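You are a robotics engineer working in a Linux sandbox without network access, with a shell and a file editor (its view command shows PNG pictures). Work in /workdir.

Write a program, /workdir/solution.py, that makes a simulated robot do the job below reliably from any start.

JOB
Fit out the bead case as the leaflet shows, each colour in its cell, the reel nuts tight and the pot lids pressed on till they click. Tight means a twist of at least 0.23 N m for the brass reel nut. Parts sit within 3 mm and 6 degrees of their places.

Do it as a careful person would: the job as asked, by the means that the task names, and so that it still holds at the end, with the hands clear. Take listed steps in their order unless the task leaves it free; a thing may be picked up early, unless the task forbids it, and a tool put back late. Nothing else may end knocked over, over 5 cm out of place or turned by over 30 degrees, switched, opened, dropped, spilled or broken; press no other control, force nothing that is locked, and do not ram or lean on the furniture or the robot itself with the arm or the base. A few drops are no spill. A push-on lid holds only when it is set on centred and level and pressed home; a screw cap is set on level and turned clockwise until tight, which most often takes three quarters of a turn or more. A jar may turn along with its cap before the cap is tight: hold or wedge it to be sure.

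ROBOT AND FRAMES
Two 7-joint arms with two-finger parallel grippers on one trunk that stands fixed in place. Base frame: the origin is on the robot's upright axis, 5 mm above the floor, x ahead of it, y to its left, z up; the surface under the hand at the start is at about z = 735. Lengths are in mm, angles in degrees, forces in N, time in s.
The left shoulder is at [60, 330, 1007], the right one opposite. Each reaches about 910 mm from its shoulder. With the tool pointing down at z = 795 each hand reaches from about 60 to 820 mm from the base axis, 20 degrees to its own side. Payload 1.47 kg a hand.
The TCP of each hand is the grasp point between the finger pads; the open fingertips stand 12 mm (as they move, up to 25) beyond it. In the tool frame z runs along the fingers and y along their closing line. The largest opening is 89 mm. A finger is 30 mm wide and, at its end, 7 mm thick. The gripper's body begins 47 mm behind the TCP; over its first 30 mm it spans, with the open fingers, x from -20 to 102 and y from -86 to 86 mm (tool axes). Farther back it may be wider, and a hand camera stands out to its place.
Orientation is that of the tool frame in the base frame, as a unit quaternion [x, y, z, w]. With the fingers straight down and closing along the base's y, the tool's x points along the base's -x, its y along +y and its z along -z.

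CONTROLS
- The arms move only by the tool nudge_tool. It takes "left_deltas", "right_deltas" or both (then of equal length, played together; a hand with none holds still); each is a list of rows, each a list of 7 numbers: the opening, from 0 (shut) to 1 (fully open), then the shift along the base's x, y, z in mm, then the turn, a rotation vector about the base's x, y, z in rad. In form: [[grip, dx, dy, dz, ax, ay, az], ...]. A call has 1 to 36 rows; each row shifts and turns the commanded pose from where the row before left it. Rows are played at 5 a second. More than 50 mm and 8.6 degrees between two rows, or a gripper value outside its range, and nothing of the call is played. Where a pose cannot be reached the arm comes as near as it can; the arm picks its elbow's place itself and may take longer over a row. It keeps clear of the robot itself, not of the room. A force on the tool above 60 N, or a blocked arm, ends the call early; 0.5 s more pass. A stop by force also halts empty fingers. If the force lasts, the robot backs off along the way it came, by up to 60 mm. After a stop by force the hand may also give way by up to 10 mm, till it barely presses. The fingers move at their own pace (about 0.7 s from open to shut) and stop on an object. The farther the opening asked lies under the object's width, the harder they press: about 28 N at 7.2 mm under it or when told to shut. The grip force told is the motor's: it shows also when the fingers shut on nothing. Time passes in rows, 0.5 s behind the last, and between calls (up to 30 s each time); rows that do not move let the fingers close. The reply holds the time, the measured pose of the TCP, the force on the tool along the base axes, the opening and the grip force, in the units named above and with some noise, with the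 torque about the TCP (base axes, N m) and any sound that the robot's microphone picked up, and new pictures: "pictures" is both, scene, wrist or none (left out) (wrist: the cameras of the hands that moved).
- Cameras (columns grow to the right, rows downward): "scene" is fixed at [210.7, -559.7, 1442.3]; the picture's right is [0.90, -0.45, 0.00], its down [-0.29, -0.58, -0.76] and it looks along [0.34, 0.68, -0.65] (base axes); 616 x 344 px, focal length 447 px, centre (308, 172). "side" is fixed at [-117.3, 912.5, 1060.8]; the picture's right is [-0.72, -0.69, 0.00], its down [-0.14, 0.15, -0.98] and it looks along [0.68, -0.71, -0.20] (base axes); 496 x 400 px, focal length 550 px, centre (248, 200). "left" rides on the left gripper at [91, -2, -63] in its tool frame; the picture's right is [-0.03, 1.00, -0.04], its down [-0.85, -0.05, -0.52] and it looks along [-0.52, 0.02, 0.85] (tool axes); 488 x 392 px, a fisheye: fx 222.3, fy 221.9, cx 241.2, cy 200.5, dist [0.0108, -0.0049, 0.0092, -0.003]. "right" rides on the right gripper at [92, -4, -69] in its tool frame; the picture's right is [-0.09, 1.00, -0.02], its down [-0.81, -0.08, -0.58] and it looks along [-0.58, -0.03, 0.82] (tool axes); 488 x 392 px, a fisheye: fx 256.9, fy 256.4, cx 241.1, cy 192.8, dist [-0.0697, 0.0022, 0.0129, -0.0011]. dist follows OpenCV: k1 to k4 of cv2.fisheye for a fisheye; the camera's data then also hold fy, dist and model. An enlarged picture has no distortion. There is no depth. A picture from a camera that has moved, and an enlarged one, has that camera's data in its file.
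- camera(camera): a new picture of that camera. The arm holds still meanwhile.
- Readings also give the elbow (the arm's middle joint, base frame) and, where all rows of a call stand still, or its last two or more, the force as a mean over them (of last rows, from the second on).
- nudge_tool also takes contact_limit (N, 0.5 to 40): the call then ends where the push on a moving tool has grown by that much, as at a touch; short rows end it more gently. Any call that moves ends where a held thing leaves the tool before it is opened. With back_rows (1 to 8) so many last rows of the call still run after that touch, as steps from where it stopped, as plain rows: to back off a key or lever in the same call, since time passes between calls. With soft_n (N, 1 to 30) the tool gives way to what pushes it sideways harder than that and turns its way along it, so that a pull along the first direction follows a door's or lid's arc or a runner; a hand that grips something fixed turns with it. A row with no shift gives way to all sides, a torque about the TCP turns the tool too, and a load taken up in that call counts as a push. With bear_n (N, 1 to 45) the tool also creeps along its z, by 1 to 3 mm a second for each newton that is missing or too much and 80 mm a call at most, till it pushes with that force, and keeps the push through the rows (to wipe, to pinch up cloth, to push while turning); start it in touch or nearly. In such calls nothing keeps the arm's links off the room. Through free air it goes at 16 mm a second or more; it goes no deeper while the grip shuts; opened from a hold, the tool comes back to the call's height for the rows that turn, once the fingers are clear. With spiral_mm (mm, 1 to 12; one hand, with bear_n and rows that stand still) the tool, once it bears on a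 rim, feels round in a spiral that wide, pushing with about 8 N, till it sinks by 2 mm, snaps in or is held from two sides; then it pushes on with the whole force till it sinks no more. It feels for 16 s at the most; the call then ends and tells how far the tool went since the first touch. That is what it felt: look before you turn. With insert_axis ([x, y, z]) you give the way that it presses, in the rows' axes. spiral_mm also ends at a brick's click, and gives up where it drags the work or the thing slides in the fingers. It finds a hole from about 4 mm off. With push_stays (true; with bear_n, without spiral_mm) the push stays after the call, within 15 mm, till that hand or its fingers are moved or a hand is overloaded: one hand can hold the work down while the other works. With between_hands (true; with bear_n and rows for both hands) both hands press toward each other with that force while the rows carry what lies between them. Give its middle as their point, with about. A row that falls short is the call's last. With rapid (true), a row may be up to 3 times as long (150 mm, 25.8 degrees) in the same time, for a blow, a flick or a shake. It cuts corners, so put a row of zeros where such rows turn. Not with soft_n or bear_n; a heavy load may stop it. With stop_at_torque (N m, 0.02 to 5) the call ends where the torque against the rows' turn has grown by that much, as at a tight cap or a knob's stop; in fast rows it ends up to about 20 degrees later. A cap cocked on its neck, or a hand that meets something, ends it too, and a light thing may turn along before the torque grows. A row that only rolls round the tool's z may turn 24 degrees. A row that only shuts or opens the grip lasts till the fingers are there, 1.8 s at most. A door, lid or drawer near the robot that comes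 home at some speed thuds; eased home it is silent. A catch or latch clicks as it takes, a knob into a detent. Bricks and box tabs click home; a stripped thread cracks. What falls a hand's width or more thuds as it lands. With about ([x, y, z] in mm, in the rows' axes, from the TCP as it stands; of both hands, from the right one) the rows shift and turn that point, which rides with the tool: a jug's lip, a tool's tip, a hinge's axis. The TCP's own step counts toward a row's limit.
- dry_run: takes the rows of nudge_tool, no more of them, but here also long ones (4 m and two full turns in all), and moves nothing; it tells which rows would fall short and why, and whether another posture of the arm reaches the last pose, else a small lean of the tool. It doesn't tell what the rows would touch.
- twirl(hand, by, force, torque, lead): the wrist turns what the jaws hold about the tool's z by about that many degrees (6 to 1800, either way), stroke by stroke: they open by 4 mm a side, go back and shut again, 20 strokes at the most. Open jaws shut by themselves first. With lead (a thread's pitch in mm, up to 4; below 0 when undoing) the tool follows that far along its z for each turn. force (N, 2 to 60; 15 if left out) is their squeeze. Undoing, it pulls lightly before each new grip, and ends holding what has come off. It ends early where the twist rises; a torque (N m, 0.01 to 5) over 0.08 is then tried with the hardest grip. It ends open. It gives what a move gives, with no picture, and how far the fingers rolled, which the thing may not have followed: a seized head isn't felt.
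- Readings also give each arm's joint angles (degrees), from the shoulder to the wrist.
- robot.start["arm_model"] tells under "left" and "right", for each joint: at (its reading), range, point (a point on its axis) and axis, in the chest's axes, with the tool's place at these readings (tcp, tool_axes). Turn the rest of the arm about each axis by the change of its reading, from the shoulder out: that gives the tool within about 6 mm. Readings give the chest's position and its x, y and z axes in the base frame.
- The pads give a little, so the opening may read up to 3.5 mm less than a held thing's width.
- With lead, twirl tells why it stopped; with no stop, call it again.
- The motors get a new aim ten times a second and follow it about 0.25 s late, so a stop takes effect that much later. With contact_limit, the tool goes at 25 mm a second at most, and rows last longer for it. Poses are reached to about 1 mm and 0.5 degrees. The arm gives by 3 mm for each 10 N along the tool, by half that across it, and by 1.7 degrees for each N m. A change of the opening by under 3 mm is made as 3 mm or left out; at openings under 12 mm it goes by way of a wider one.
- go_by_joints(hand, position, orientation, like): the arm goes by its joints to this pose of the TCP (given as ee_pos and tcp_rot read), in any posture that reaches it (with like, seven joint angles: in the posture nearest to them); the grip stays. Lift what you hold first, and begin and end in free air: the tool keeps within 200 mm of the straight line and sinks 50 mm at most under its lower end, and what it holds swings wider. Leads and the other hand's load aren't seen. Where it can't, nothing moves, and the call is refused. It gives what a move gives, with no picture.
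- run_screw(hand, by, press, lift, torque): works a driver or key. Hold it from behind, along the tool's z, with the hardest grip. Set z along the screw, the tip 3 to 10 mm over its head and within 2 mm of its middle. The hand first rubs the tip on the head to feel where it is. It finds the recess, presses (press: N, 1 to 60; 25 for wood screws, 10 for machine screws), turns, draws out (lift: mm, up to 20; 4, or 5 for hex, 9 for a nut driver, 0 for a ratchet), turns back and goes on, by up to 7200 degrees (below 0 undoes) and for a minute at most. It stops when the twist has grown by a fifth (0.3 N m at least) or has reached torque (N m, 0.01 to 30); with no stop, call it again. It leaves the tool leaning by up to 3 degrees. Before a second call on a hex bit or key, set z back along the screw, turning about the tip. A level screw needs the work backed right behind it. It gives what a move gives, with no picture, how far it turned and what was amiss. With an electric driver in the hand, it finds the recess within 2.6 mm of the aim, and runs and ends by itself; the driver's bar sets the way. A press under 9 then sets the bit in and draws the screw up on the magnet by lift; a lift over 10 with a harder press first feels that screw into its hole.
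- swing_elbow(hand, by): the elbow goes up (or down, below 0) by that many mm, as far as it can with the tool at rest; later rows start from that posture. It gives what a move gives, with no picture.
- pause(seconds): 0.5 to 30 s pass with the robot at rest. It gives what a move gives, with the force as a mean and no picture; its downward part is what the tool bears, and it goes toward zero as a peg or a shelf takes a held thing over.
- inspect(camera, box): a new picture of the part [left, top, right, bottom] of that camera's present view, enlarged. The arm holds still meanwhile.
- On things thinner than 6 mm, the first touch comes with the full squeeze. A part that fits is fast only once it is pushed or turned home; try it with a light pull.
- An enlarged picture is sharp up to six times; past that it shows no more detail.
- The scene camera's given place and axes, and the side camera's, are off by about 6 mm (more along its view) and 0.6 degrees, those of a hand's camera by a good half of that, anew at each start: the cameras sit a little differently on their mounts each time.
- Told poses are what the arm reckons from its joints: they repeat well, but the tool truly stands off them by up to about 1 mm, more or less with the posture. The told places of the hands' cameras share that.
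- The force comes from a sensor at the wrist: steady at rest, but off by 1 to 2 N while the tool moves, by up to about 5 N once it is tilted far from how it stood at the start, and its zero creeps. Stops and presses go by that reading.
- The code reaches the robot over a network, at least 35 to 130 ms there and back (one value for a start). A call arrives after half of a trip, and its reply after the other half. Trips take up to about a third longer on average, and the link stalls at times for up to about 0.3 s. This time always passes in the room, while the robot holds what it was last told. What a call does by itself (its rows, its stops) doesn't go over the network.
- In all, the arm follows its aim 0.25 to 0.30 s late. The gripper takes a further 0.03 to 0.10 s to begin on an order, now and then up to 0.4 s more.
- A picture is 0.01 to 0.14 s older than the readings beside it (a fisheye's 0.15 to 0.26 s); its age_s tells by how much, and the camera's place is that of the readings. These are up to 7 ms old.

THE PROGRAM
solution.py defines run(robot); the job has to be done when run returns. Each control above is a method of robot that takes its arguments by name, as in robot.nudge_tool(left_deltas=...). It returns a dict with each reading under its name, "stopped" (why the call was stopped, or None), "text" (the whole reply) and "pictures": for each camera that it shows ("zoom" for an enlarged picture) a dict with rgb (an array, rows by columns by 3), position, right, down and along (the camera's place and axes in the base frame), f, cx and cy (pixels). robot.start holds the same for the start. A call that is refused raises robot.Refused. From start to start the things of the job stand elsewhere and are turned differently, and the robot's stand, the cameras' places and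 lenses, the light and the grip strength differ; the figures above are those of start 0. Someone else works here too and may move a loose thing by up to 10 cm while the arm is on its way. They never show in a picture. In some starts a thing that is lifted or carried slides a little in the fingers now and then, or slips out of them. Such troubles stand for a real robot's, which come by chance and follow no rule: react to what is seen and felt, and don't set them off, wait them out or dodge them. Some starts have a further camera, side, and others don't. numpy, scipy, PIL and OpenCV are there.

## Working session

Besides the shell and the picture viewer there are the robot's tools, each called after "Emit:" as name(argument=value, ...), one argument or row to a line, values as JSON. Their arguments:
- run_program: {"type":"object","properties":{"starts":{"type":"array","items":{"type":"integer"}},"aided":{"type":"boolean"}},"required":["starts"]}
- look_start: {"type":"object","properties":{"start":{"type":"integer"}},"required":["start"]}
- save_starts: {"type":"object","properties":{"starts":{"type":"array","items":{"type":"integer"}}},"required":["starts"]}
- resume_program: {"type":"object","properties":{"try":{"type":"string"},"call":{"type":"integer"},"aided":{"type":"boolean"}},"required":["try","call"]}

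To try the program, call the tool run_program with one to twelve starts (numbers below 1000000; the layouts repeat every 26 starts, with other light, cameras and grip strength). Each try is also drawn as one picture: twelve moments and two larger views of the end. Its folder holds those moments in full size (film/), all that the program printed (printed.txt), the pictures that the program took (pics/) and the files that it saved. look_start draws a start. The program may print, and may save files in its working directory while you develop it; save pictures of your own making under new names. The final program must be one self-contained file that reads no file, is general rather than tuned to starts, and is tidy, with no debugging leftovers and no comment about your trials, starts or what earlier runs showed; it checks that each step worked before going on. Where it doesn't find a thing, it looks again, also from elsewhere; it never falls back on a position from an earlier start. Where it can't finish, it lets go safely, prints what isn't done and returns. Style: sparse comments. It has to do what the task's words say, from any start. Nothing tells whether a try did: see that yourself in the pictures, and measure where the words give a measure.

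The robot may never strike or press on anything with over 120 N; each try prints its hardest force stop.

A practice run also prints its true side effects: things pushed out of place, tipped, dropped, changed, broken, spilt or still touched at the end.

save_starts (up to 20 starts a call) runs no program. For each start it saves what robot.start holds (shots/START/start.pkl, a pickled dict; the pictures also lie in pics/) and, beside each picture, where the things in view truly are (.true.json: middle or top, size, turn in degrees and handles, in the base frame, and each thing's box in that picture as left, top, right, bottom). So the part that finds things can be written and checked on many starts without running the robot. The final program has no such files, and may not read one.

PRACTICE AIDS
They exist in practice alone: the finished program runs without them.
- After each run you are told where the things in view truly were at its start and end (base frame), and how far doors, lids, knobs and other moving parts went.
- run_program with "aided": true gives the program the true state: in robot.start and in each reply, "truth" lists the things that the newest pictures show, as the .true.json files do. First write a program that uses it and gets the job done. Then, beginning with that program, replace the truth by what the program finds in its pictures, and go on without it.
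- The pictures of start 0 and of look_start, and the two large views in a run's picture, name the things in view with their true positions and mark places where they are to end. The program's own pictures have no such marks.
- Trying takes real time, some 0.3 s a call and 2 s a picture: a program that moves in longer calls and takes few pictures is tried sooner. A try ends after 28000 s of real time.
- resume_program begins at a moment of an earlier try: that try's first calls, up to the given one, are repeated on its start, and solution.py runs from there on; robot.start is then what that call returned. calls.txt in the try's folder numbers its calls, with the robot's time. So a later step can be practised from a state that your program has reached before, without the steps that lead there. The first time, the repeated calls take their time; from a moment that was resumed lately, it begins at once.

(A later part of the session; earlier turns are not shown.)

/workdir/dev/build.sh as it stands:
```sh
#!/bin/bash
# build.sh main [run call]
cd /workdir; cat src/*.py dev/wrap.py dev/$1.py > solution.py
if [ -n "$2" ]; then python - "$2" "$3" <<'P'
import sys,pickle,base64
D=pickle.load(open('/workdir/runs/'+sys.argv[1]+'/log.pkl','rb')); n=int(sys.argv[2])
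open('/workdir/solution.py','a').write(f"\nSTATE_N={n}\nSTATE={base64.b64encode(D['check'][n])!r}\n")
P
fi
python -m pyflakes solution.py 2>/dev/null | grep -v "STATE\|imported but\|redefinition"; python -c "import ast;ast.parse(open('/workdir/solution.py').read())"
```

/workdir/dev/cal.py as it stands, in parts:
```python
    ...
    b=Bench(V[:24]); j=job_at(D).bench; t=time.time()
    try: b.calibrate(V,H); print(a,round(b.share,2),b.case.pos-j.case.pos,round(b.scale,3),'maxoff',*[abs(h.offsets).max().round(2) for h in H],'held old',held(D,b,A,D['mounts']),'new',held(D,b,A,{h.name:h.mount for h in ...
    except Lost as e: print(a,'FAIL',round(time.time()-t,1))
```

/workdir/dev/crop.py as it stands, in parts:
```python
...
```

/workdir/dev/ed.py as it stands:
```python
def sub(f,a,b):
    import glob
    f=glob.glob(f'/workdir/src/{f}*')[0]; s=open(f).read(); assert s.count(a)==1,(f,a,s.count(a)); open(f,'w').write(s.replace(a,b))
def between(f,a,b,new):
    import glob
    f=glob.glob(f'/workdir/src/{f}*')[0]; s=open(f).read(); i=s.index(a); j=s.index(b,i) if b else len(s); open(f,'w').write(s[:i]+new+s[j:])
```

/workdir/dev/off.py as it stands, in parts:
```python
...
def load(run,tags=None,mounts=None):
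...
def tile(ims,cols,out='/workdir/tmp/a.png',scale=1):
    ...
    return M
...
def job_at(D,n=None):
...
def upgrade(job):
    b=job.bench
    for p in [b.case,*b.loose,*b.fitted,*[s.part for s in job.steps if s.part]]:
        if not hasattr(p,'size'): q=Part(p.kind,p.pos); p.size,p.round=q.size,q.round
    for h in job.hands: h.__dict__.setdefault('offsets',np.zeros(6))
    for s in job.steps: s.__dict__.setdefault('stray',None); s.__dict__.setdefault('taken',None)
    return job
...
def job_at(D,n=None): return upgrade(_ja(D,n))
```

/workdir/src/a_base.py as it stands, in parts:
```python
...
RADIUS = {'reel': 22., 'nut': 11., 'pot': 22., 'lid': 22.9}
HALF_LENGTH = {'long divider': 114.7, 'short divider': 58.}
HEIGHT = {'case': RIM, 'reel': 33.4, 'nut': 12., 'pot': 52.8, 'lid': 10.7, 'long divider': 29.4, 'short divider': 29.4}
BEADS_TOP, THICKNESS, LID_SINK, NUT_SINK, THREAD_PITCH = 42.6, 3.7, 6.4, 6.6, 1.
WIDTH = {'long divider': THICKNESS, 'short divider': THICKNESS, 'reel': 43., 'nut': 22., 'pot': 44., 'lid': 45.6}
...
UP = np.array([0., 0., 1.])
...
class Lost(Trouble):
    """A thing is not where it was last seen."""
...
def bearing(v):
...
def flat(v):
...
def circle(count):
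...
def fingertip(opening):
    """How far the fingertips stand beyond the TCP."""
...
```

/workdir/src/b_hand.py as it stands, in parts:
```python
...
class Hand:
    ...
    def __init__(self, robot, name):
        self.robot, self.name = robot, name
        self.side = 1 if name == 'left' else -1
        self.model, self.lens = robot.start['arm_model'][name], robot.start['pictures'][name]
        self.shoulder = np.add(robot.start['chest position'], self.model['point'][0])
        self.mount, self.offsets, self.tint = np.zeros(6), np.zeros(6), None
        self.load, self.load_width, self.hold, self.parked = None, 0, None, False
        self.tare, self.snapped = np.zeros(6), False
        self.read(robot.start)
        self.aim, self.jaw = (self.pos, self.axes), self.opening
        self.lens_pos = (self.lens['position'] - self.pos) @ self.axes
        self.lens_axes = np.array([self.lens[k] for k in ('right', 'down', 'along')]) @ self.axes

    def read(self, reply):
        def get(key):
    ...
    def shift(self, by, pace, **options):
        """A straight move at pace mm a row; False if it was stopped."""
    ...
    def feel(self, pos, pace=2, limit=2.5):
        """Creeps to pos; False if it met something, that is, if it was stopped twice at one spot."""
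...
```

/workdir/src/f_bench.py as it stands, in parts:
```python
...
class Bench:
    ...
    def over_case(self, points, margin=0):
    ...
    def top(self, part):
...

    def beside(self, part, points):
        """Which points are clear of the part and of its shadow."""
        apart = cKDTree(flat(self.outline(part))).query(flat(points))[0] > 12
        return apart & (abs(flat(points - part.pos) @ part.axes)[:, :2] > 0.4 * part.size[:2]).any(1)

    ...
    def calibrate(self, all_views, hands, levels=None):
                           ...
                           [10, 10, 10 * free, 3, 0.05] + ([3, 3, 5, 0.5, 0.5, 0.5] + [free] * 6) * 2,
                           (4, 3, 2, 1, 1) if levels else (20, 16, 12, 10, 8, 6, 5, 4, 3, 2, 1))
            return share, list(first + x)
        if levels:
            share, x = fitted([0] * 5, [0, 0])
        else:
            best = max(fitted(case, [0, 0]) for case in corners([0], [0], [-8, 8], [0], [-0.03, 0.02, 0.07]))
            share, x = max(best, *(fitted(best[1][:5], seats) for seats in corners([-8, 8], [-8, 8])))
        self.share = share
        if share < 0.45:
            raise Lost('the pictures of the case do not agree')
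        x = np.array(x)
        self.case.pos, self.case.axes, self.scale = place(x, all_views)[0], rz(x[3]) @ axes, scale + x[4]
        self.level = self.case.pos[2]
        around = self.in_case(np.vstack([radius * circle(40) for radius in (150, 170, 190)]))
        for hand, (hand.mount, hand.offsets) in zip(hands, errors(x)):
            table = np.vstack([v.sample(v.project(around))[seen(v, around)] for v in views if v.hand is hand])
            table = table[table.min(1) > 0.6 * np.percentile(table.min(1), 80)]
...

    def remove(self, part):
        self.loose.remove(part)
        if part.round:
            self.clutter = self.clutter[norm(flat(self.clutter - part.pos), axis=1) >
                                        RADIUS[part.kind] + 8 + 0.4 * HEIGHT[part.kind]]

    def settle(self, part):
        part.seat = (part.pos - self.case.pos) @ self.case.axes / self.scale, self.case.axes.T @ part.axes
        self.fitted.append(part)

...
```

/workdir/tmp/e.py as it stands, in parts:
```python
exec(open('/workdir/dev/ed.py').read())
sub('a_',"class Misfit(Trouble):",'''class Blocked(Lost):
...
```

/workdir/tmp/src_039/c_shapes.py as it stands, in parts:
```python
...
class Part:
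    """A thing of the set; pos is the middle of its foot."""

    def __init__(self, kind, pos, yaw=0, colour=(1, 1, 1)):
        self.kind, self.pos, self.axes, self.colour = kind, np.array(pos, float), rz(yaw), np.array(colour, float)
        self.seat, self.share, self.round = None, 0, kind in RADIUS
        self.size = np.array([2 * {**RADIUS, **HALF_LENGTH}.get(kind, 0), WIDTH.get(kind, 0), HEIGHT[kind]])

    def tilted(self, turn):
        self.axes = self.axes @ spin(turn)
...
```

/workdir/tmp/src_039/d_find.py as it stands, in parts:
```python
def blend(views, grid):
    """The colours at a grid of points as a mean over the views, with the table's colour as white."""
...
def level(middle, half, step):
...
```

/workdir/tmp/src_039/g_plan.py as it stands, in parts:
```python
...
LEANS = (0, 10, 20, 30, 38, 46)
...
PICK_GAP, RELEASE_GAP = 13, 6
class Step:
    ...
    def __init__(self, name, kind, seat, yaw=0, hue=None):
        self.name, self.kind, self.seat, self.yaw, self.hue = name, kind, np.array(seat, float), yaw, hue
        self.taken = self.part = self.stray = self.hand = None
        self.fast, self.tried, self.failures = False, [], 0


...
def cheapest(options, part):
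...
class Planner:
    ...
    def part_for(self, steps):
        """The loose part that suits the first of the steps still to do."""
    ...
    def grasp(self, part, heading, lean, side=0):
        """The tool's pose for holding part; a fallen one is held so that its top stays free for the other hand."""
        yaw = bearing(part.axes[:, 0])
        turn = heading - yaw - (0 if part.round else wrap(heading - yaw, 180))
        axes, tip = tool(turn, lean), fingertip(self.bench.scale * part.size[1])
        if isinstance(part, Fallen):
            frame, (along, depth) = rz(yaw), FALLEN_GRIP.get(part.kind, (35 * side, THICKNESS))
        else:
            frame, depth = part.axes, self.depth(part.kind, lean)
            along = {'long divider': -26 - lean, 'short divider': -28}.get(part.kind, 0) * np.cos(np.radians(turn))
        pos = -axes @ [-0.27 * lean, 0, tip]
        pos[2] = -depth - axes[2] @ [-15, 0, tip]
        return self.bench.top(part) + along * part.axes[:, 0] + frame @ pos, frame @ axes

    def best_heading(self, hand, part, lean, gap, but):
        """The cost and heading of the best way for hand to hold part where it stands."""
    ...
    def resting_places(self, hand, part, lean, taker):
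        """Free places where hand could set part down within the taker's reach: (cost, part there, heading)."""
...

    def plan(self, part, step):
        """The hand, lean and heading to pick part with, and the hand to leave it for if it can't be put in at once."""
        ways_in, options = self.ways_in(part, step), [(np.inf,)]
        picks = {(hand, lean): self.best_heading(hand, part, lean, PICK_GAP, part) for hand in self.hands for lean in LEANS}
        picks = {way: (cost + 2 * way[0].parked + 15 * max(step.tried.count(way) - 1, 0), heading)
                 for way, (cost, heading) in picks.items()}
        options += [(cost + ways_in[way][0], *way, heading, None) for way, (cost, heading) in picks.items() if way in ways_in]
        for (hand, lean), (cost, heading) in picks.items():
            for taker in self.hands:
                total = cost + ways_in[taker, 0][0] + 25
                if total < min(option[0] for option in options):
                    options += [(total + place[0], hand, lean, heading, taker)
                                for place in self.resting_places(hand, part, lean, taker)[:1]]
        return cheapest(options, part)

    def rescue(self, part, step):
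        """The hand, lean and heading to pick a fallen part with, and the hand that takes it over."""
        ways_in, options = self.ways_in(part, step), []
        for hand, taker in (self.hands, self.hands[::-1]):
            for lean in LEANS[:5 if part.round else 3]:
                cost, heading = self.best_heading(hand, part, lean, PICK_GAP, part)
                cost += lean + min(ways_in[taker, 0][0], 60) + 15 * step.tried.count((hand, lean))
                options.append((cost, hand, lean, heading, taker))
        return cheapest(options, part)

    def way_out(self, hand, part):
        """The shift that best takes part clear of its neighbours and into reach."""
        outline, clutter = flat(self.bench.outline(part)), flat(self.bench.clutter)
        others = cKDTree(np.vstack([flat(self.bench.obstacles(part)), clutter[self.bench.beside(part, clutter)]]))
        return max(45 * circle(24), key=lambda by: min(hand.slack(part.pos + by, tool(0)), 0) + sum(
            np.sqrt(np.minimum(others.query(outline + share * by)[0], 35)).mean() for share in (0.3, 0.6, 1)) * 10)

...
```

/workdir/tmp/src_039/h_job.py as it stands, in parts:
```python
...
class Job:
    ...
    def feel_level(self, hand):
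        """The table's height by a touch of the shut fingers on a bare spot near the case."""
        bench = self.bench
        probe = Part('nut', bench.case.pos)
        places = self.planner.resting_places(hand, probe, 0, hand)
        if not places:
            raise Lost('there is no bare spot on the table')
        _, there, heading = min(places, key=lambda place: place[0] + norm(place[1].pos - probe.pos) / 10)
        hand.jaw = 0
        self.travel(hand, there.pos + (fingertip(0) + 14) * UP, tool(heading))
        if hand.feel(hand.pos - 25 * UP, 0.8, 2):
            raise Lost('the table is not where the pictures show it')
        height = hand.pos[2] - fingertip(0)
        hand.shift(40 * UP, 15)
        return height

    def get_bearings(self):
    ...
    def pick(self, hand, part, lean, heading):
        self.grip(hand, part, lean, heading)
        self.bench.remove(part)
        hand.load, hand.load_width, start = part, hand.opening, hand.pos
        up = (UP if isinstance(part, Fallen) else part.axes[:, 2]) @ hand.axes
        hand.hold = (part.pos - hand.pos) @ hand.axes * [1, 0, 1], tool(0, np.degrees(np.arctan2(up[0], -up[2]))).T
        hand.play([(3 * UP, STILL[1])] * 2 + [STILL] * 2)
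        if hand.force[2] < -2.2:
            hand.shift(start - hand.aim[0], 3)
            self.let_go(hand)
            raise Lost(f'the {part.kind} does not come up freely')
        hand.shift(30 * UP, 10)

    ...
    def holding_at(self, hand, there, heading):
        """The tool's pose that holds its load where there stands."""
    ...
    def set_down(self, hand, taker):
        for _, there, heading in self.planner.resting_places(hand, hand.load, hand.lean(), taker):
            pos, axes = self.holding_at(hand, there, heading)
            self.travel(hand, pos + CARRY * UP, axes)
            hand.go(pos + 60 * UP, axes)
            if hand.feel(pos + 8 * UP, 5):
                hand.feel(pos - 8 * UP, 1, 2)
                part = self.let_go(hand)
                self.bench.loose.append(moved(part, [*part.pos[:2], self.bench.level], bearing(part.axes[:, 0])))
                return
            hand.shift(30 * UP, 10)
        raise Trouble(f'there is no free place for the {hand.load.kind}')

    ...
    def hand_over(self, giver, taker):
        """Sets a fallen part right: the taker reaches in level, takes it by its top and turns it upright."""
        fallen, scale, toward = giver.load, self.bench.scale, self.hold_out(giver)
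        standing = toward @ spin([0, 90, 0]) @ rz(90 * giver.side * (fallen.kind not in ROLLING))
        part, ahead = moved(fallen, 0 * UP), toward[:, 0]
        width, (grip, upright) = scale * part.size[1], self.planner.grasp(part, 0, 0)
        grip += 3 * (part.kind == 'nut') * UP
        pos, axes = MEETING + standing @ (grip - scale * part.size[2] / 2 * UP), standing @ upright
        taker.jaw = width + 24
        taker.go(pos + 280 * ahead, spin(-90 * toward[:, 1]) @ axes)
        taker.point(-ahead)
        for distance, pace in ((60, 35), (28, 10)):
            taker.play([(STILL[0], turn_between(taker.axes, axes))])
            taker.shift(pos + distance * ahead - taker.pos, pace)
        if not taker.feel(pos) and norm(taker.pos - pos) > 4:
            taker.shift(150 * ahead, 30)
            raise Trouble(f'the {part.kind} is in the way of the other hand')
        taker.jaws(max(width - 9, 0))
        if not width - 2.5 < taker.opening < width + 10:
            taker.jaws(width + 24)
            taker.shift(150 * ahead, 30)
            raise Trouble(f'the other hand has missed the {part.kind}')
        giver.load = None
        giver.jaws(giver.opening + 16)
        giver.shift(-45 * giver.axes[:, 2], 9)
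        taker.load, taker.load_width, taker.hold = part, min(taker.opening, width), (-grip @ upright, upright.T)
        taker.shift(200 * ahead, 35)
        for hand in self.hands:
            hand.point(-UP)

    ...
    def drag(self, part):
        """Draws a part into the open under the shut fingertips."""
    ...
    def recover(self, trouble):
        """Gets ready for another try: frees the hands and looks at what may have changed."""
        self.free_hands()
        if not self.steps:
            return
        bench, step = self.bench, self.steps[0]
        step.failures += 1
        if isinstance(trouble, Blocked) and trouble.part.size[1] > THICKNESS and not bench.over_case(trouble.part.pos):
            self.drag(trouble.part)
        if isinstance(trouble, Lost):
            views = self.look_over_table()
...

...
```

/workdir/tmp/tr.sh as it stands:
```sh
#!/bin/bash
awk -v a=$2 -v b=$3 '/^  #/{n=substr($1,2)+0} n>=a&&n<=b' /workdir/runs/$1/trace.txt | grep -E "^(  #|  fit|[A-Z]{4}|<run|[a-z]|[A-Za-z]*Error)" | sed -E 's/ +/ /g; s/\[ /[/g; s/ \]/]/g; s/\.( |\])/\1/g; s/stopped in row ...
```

```bash
cd /workdir && python - <<'E'
exec(open('/workdir/dev/ed.py').read())
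sub('f_',"        self.share = share\n","")
sub('h_','''        if hand.feel(hand.pos - 25 * UP, 0.8, 2):
            raise Lost('the table is not where the pictures show it')
        height = hand.pos[2] - fingertip(0)
        hand.shift(40 * UP, 15)
''','''        hand.feel(hand.pos - 25 * UP, 0.8, 2)
        height = hand.pos[2] - fingertip(0)
        hand.shift(40 * UP, 15)
        if abs(height - bench.level) > 5:
            raise Lost('the table is not where the pictures show it')
''')
E
sed -i 's/round(b.share,2),//' dev/cal.py
for s in 19 20 23; do echo == $s; tmp/tr.sh 039_start$s 70 520 150 | grep -E "^(STEP|TROUBLE)|lower<grip|jaws<grip|go<grip|fit grip.*, " | awk '/lower<grip/{l=$0;next} {if(l)print l; l=""; print}' | grep -v "go<grip" | sed -E 's/share.* at/at/; s/<grip<pick//; s/ T [-0-9.]+//' | head -${N:-26}; done
```

```text
== 19
STEP long divider 76
 fit grip<pick long divider [81, 83] at [630.63 211.09 741.42]
 #86 t182 L lower [626.2 236.4 782.6] [-80.7 0.2] F [0.2 0.3 -0.5] o 16.8
 #87 t183 L rest<jaws<grip [626.3 236.6 782.5] [-80.7 0] F [0.1 0.1 -0.4] o 3.9 g 26.0
STEP short divider 1 104
TROUBLE Blocked the fingers do not get at the short divider
STEP short divider 1 145
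TROUBLE Blocked the fingers do not get at the short divider
STEP short divider 1 184
TROUBLE Blocked the fingers do not get at the short divider
STEP short divider 1 223
TROUBLE Blocked the fingers do not get at the short divider
STEP short divider 1 262
TROUBLE Blocked the fingers do not get at the short divider
STEP short divider 1 301
TROUBLE Blocked the fingers do not get at the short divider
STEP short divider 1 340
TROUBLE Blocked the fingers do not get at the short divider
STEP short divider 1 379
== 20
STEP long divider 76
 fit grip<pick long divider [81, 83] at [685.09 12.09 749.18]
TROUBLE Blocked the fingers do not get at the long divider
STEP long divider 127
 fit grip<pick long divider [130, 132] at [684.85 11.95 748.67]
TROUBLE Blocked the fingers do not get at the long divider
STEP long divider 182
 fit grip<pick long divider [184, 186] at [685.03 12.75 749.66]
TROUBLE Blocked the fingers do not get at the long divider
STEP long divider 236
 fit grip<pick long divider [238, 240] at [685.07 12.71 749.49]
TROUBLE Blocked the fingers do not get at the long divider
STEP long divider 290
 fit grip<pick long divider [292, 294] at [685.3 11.51 748.78]
TROUBLE Blocked the fingers do not get at the long divider
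STEP long divider 344
 fit grip<pick long divider [346, 348] at [685.13 12.53 749.44]
TROUBLE Blocked the fingers do not get at the long divider
STEP long divider 397
 fit grip<pick long divider [400, 402] at [685.06 11.85 749.06]
 #410 t683 L lower [684.7 49.4 787.9] [-89.2 10.1] F [0.5 -0.1 0.3] o 16.7
 #411 t684 L rest<jaws<grip [684.7 49.4 788] [-88.7 10.1] F [0.4 -0.1 0.2] o 4.2 g 25.4
STEP short divider 1 430
 fit grip<pick short divider [435, 437] at [676.65 -210.15 753.51]
 #441 t733 R lower [656.5 -229.2 793] [42.3 -0.1] F [0.5 0 0.3] o 16.7
 #442 t734 R rest<jaws<grip [656.6 -229.2 793.2] [42.3 -0.1] F [0.6 0.1 0.3] o 4.2 g 24.8
== 23
STEP long divider 77
 fit grip<pick long divider [82, 84] at [808.43 58.26 735.41]
 #93 t186 L lower [788.2 126.6 776.1] [-73.8 38.2] F [-0.3 -0.1 6] o 16.7
TROUBLE Blocked the fingers do not get at the long divider
STEP long divider 135
 fit grip<pick long divider [138, 140] at [807.49 60.99 735.63]
 #149 t269 L lower [787 129.3 776.2] [-73.3 38.1] F [-0.4 -0.2 4.4] o 17.1
TROUBLE Blocked the fingers do not get at the long divider
STEP long divider 191
 fit grip<pick long divider [194, 196] at [807.46 61.32 735.65]
 #206 t354 L lower [789.7 119.8 776.4] [-73.1 30.2] F [-0.7 -0.5 6.3] o 17.1
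TROUBLE Blocked the fingers do not get at the long divider
STEP long divider 248
 fit grip<pick long divider [251, 253] at [807.51 60.39 737.22]
 #261 t435 L lower [789.7 119.2 776.6] [-73.4 30] F [-0.1 -0.7 0.2] o 16.7
 #262 t436 L rest<jaws<grip [789.5 119.2 777.7] [-73.4 30] F [-0.3 -0.7 0] o 4.0 g 25.9
STEP short divider 1 277
 fit grip<pick short divider [282, 284] at [747.58 -132.43 737.34]
 #292 t484 R lower [721 -141.5 778.3] [18.5 -0.1] F [-0.6 -0.2 0.1] o 16.7
 #293 t485 R rest<jaws<grip [721 -141.6 778.4] [18.5 -0.1] F [-0.6 0 0.1] o 4.0 g 25.8
STEP short divider 2 316
 fit grip<pick short divider [318, 320] at [761.45 -174.36 737.55]
 #325 t529 R lower [734.9 -182.5 778.6] [17.4 -0.1] F [-0.3 -0.2 -0.3] o 17.1
 #326 t530 R rest<jaws<grip [734.8 -182.5 778.5] [17.4 -0.1] F [-0.3 -0.1 -0.2] o 4.0 g 25.7
STEP short divider 3 350
TROUBLE Lost the short divider is not where it was
```

```bash
cd /workdir && cat > tmp/top.py <<'E'
exec(open('/workdir/dev/off.py').read())
ims=[]
for a in sys.argv[1:]:
    run,x,y,h=a.split(','); D,V=load(run,['look_over']); j=job_at(D); b=j.bench
    n=min(D['check']); V=[v for v in V if v.n<n][-24:]
    g=level(np.array([float(x),float(y),b.level+float(h)]),140,0.7)
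    im=np.ascontiguousarray(np.clip(blend(V,g)*210,0,255).astype(np.uint8))
    ims.append(im[::-1,::-1])
tile(ims,3)
E
python tmp/top.py 039_start19,610,70,20 039_start20,670,12,28 039_start23,790,61,20
```

```text
(no output)
```

View /workdir/tmp/a.png

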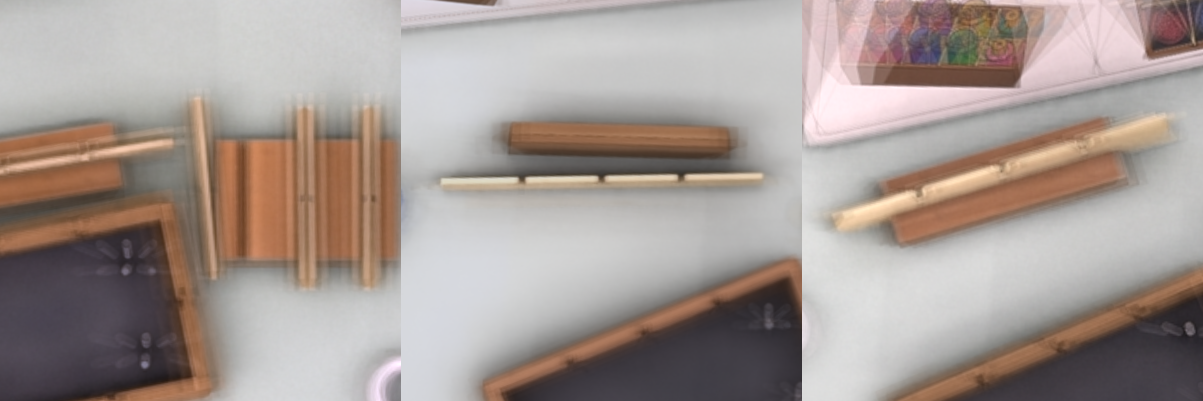

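```bash
cd /workdir; tmp/tr.sh 039_start20 79 88 150 | grep -v "^loose"; tmp/tr.sh 039_start20 183 189 150 | grep -v "^loose"; tmp/tr.sh 039_start20 399 410 150 | grep -v -E "^loose|fit"; python dev/crop.py 400 3 039_start20:81r,83r,402r
```

```text
 #79 t172 R park<park<travel [329.8 -560.1 1031] [-40.1 0] F [0.1 0.2 0] T 0.0 o 0.0
 #80 t177 L go<travel<grip [680.2 39.5 890.1] [-89 0] F [0 -0.3 -0.1] T -0.01 o 27.0
 fit grip<pick long divider [81] share 0.95 d [0.52 -0.12 -0.01] [0 0 -0.04] at [685.21 12.26 749.44]
 #82 t180 L go<grip<pick [684.9 37.8 810.6] [-89 0] F [0.2 -0.5 -0.2] T 0.0 o 16.7
 fit grip<pick long divider [83] share 0.88 d [-0.31 0.44 -0.47] [0 0 0.02] at [684.78 11.95 748.97]
 fit grip<pick long divider [81, 83] share 0.85 d [-0.17 0.13 -0.26] [0 0 -0.01] at [685.09 12.09 749.18]
 #84 t181 L ease<grip<pick [685.7 38.7 809.2] [-89 0] F [-0.2 -0.5 1] T 0.0 o 16.7
 #85 t181 L ease<grip<pick [684.7 38.2 809.2] [-89.1 0.2] F [0 0.1 3.7] T -0.02 o 16.7
TROUBLE Blocked the fingers do not get at the long divider
 #86 t182 L let_up<withdraw<free_hands [685.3 37.4 810.2] [-89.1 0.2] F [0 -0.3 -0.1] T -0.01 o 16.7
 #87 t184 L withdraw<free_hands<recover [684.7 37.2 846.1] [-89.1 0.2] F [0.1 -0.1 -0.4] T -0.01 o 16.7
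 #88 t186 L rise<park<free_hands [650 53.5 998.1] [-89.1 0.2] F [0 -0.3 0] T -0.01 o 16.7
 #183 t340 R go<travel<grip [671.3 -21.1 888.8] [90.9 0.2] F [0.2 0.2 -0.1] T -0.01 o 27.0
 fit grip<pick long divider [184] share 0.56 d [1.17 0.13 0] [0 0 0.03] at [685.11 12.84 749.38]
 #185 t343 R go<grip<pick [686 -12.7 809.9] [91.5 0.1] F [0.4 0.2 -0.1] T -0.01 o 16.7
 fit grip<pick long divider [186] share 0.84 d [-0.09 0.1 0.3] [0 0 0.02] at [685.01 12.75 749.69]
 fit grip<pick long divider [184, 186] share 0.74 d [-0.09 0.08 0.28] [0 0 0.02] at [685.03 12.75 749.66]
 #187 t344 R ease<grip<pick [685.7 -13 809.1] [91 0.1] F [0.1 0.3 1.4] T 0.0 o 16.7
 #188 t345 R ease<grip<pick [686.1 -13.1 809] [90.8 0.1] F [-0.2 -0.1 3.3] T 0.0 o 16.7
 #189 t346 R ease<grip<pick [686 -13.2 809.2] [91.3 0.1] F [0.7 0.4 3.8] T -0.01 o 16.7
 #399 t672 L go<travel<grip [684.3 50.1 889.1] [-88.9 9.9] F [0.3 -0.3 0.1] T -0.02 o 27.0
 #401 t674 L go<grip<pick [684.7 49.5 813] [-88.9 9.9] F [0.3 -0.1 0.2] T -0.01 o 16.7
 #403 t676 L ease<grip<pick [684.8 49.5 810.9] [-88.9 9.9] F [0.3 -0.1 0.3] T -0.02 o 16.7
 #404 t676 L ease<grip<pick [684.7 49.5 810.1] [-88.9 9.9] F [0.4 -0.1 0.2] T -0.02 o 16.7
 #405 t677 L ease<grip<pick [683.6 49.1 809.2] [-89.2 10.1] F [0.5 -0.2 0.4] T -0.02 o 16.7
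 #406 t678 L ease<grip<pick [685 49.7 807.8] [-89.2 10.1] F [0.4 -0.1 0.2] T -0.01 o 16.7
 #407 t679 L ease<grip<pick [685 49.6 807.9] [-89.2 10.1] F [0.5 -0.2 0.1] T -0.01 o 16.7
 #408 t680 L ease<grip<pick [683.2 49.3 807.7] [-89.2 10.1] F [0.4 0 0.2] T -0.02 o 16.7
 #409 t681 L ease<grip<pick [685 49.8 808] [-89.2 10.1] F [0.4 0 0.1] T -0.02 o 16.7
 #410 t683 L lower<grip<pick [684.7 49.4 787.9] [-89.2 10.1] F [0.5 -0.1 0.3] T -0.02 o 16.7
```

View /workdir/tmp/a.png

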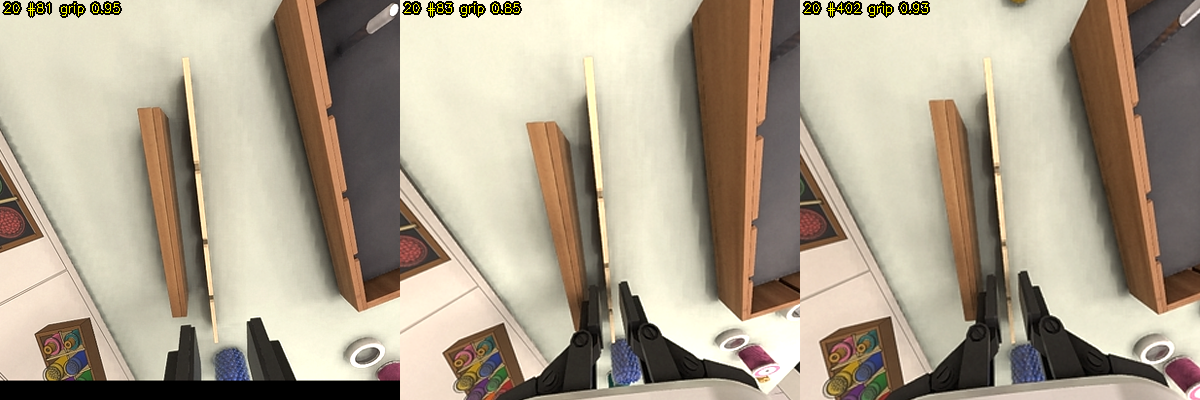

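```bash
cd /workdir && python - <<'E'
exec(open('/workdir/dev/ed.py').read())
sub('a_',"BEADS_TOP, THICKNESS, LID_SINK, NUT_SINK, THREAD_PITCH = 42.6, 3.7, 6.4, 6.6, 1.","BEADS_TOP, RACK_TOP, THICKNESS, LID_SINK, NUT_SINK, THREAD_PITCH = 42.6, 14.5, 3.7, 6.4, 6.6, 1.")
sub('c_s',"self.seat, self.share, self.round = None, 0, kind in RADIUS","self.seat, self.share, self.round, self.end = None, 0, kind in RADIUS, 0")
sub('c_s','''"""A thing of the set; pos is the middle of its foot."""''','''"""A thing of the set; pos is the middle of its foot, and end tells by which end it is to be taken, if by any."""''')
sub('g_',"self.fast, self.tried, self.failures = False, [], 0","self.fast, self.tried, self.blocked, self.failures = False, [], [], 0")
sub('g_','''        else:
            frame, depth = part.axes, self.depth(part.kind, lean)
            along = {'long divider': -26 - lean, 'short divider': -28}.get(part.kind, 0) * np.cos(np.radians(turn))
''','''        elif part.round:
            frame, along, depth = part.axes, 0, self.depth(part.kind, lean)
        else:
            usual = (-26 - lean if part.kind == 'long divider' else -28) * np.cos(np.radians(turn))
            frame, along = part.axes, part.end * (scale * part.size[0] / 2 - 14) or usual
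            depth = min(self.depth(part.kind, lean), max(top[2] - self.bench.level - scale * RACK_TOP - 1.5, 11))
''')
sub('g_','''        yaw = bearing(part.axes[:, 0])
        turn = heading''','''        yaw, scale, top = bearing(part.axes[:, 0]), self.bench.scale, self.bench.top(part)
        turn = heading''')
sub('g_',"fingertip(self.bench.scale * part.size[1])","fingertip(scale * part.size[1])")
sub('g_',"return self.bench.top(part) + along","return top + along")
between('g_',"    def plan(self","    def rescue(",'''    def plan(self, part, step):
        """The hand, lean and heading to pick part with, and the hand to leave it for if it can't be put in at once."""
        ways_in, picks = self.ways_in(part, step), []
        for part.end in (0,) if part.round else (0, -1, 1):
            for hand in self.hands:
                for lean in LEANS:
                    cost, heading = self.best_heading(hand, part, lean, PICK_GAP, part)
                    cost += 2 * hand.parked + 15 * max(step.tried.count((hand, lean)) - 1, 0) + 60 * step.blocked.count(part.end)
                    picks.append((cost, part.end, hand, lean, heading))
        options = [(cost + ways_in[hand, lean][0], end, hand, lean, heading, None)
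                   for cost, end, hand, lean, heading in picks if not end and (hand, lean) in ways_in]
        for cost, end, hand, lean, heading in sorted(picks, key=lambda pick: pick[0]):
            for taker in self.hands:
                total = cost + ways_in[taker, 0][0] + 25
                if total < min(option[0] for option in options):
                    options += [(total + place[0], end, hand, lean, heading, taker)
                                for place in self.resting_places(hand, part, lean, taker)[:1]]
        part.end, *way = cheapest(options, part)
        return way

''')
sub('g_','''        """The shift that best takes part clear of its neighbours and into reach."""
''','''        """The shift that best takes part clear of its neighbours and into reach; a standing divider goes lengthwise."""
        ways = circle(24) if part.size[1] > THICKNESS else flat(circle(2) @ part.axes.T)
''')
sub('g_',"return max(45 * circle(24), key","return max(45 * ways, key")
sub('h_','''        if isinstance(trouble, Blocked) and trouble.part.size[1] > THICKNESS and not bench.over_case(trouble.part.pos):
            self.drag(trouble.part)
''','''        if isinstance(trouble, Blocked):
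            step.blocked.append(trouble.part.end)
            if (trouble.part.size[1] > THICKNESS or len(step.blocked) > 2) and not bench.over_case(trouble.part.pos):
                self.drag(trouble.part)
''')
between('f_',"    def remove(self","    def settle(",'''    def remove(self, part):
        self.loose.remove(part)
        self.clutter = self.clutter[self.beside(part, self.clutter, 8 + 0.4 * part.size[2] if part.round else 12)]

''')
sub('f_',"def beside(self, part, points):","def beside(self, part, points, margin=12):")
sub('f_',".query(flat(points))[0] > 12\n",".query(flat(points))[0] > margin\n")
sub('b_',"self.load, self.load_width, self.hold, self.parked = None, 0, None, False","self.load, self.load_width, self.hold, self.origin, self.parked = None, 0, None, [], False")
sub('h_',"hand.load, hand.load_width, start = part, hand.opening, hand.pos\n","hand.load, hand.load_width, hand.origin, start = part, hand.opening, [(hand.pos, hand.axes)], hand.pos\n")
sub('h_',"        taker.load, taker.load_width, taker.hold = part, min(taker.opening, width), (-grip @ upright, upright.T)\n","        taker.load, taker.load_width, taker.origin = part, min(taker.opening, width), []\n        taker.hold = -grip @ upright, upright.T\n")
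sub('h_','''        for _, there, heading in self.planner.resting_places(hand, hand.load, hand.lean(), taker):
            pos, axes = self.holding_at(hand, there, heading)
''','''        """Stands the load in the open within the taker's reach, or else back where it came from."""
        places = self.planner.resting_places(hand, hand.load, hand.lean(), taker)
        for pos, axes in [self.holding_at(hand, there, heading) for _, there, heading in places] + hand.origin:
''')
s=open('dev/off.py').read()
s=s.replace("    for s in job.steps: s.__dict__","    for p in [b.case,*b.loose,*b.fitted]: p.__dict__.setdefault('end',0)\n    for s in job.steps: s.__dict__.setdefault('blocked',[]); s.__dict__")
open('dev/off.py','w').write(s)
E
cat > tmp/p1.py <<'E'
exec(open('/workdir/dev/off.py').read())
for run in sorted(glob.glob('/workdir/runs/039_*')+glob.glob('/workdir/runs/033_*')):
    D=pickle.load(open(run+'/log.pkl','rb')); out=[]; done=set()
    for n in sorted(D['check']):
        j=job_at(D,n); s=j.steps[0]
        if s.kind in HALF_LENGTH and s.name not in done:
            done.add(s.name); t=time.time()
            try: p=j.planner.part_for(j.steps); h,l,hd,tk=j.planner.plan(p,s); out.append(f"{h.name[0]}{l} e{p.end} {tk and tk.name[0] or '-'} {time.time()-t:.0f}s")
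            except Trouble as e: out.append(type(e).__name__)
    print(run[-11:],*out,sep=' | ')
E
python tmp/p1.py; tmp/tr.sh 039_start23 350 400 400 | grep -E "^loose" | grep -o "('short[^)]*)"
```

```text
033_start78 | l0 e0 - 0s | r0 e0 - 0s | r0 e0 - 0s | r0 e0 - 0s
033_start79 | l0 e0 - 0s | r10 e0 - 0s | r10 e0 - 0s | r10 e0 - 0s
033_start81 | r0 e0 - 0s
033_start83 | r0 e0 - 0s | r0 e0 - 0s | r0 e0 - 0s | r0 e0 - 0s
033_start85 | r46 e0 - 0s | r0 e0 - 0s | r0 e0 - 0s | r0 e0 - 0s
033_start87 | r0 e0 - 0s
033_start88 | l0 e0 - 0s | l10 e0 - 0s | l10 e0 - 0s | r0 e0 - 0s
033_start89 | l0 e0 - 0s | r0 e0 - 0s | r0 e0 - 0s | r0 e0 - 0s
039_start12 | r0 e0 - 0s | r0 e0 - 0s | r0 e0 - 0s | r0 e0 - 0s
039_start13 | l10 e0 - 0s | r0 e0 - 0s | r0 e0 - 0s | r10 e0 - 0s
039_start14 | l0 e0 - 0s | r0 e0 - 0s | r0 e0 - 0s | r0 e0 - 0s
039_start15 | r10 e0 - 0s
039_start16 | r10 e0 - 0s | r0 e0 - 0s | r0 e0 - 0s | r0 e0 - 0s
039_start17 | r20 e0 - 0s | r0 e0 - 0s | r0 e0 - 0s | r0 e0 - 0s
039_start18 | l0 e0 - 0s | l0 e0 - 0s | l0 e0 - 0s | l0 e0 - 0s
039_start19 | l0 e0 - 0s | l0 e1 l 0s
039_start20 | l0 e0 - 0s | r0 e0 - 0s | r0 e0 - 0s | r0 e0 - 0s
039_start21 | l0 e0 - 0s | r0 e0 - 0s | r0 e0 - 0s | r0 e0 - 0s
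039_start22 | l0 e0 - 0s
039_start23 | l38 e0 - 0s | r0 e0 - 0s | r0 e0 - 0s | r0 e0 - 0s
```

```bash
cd /workdir && dev/build.sh m1 && echo built
```

```text
built
```

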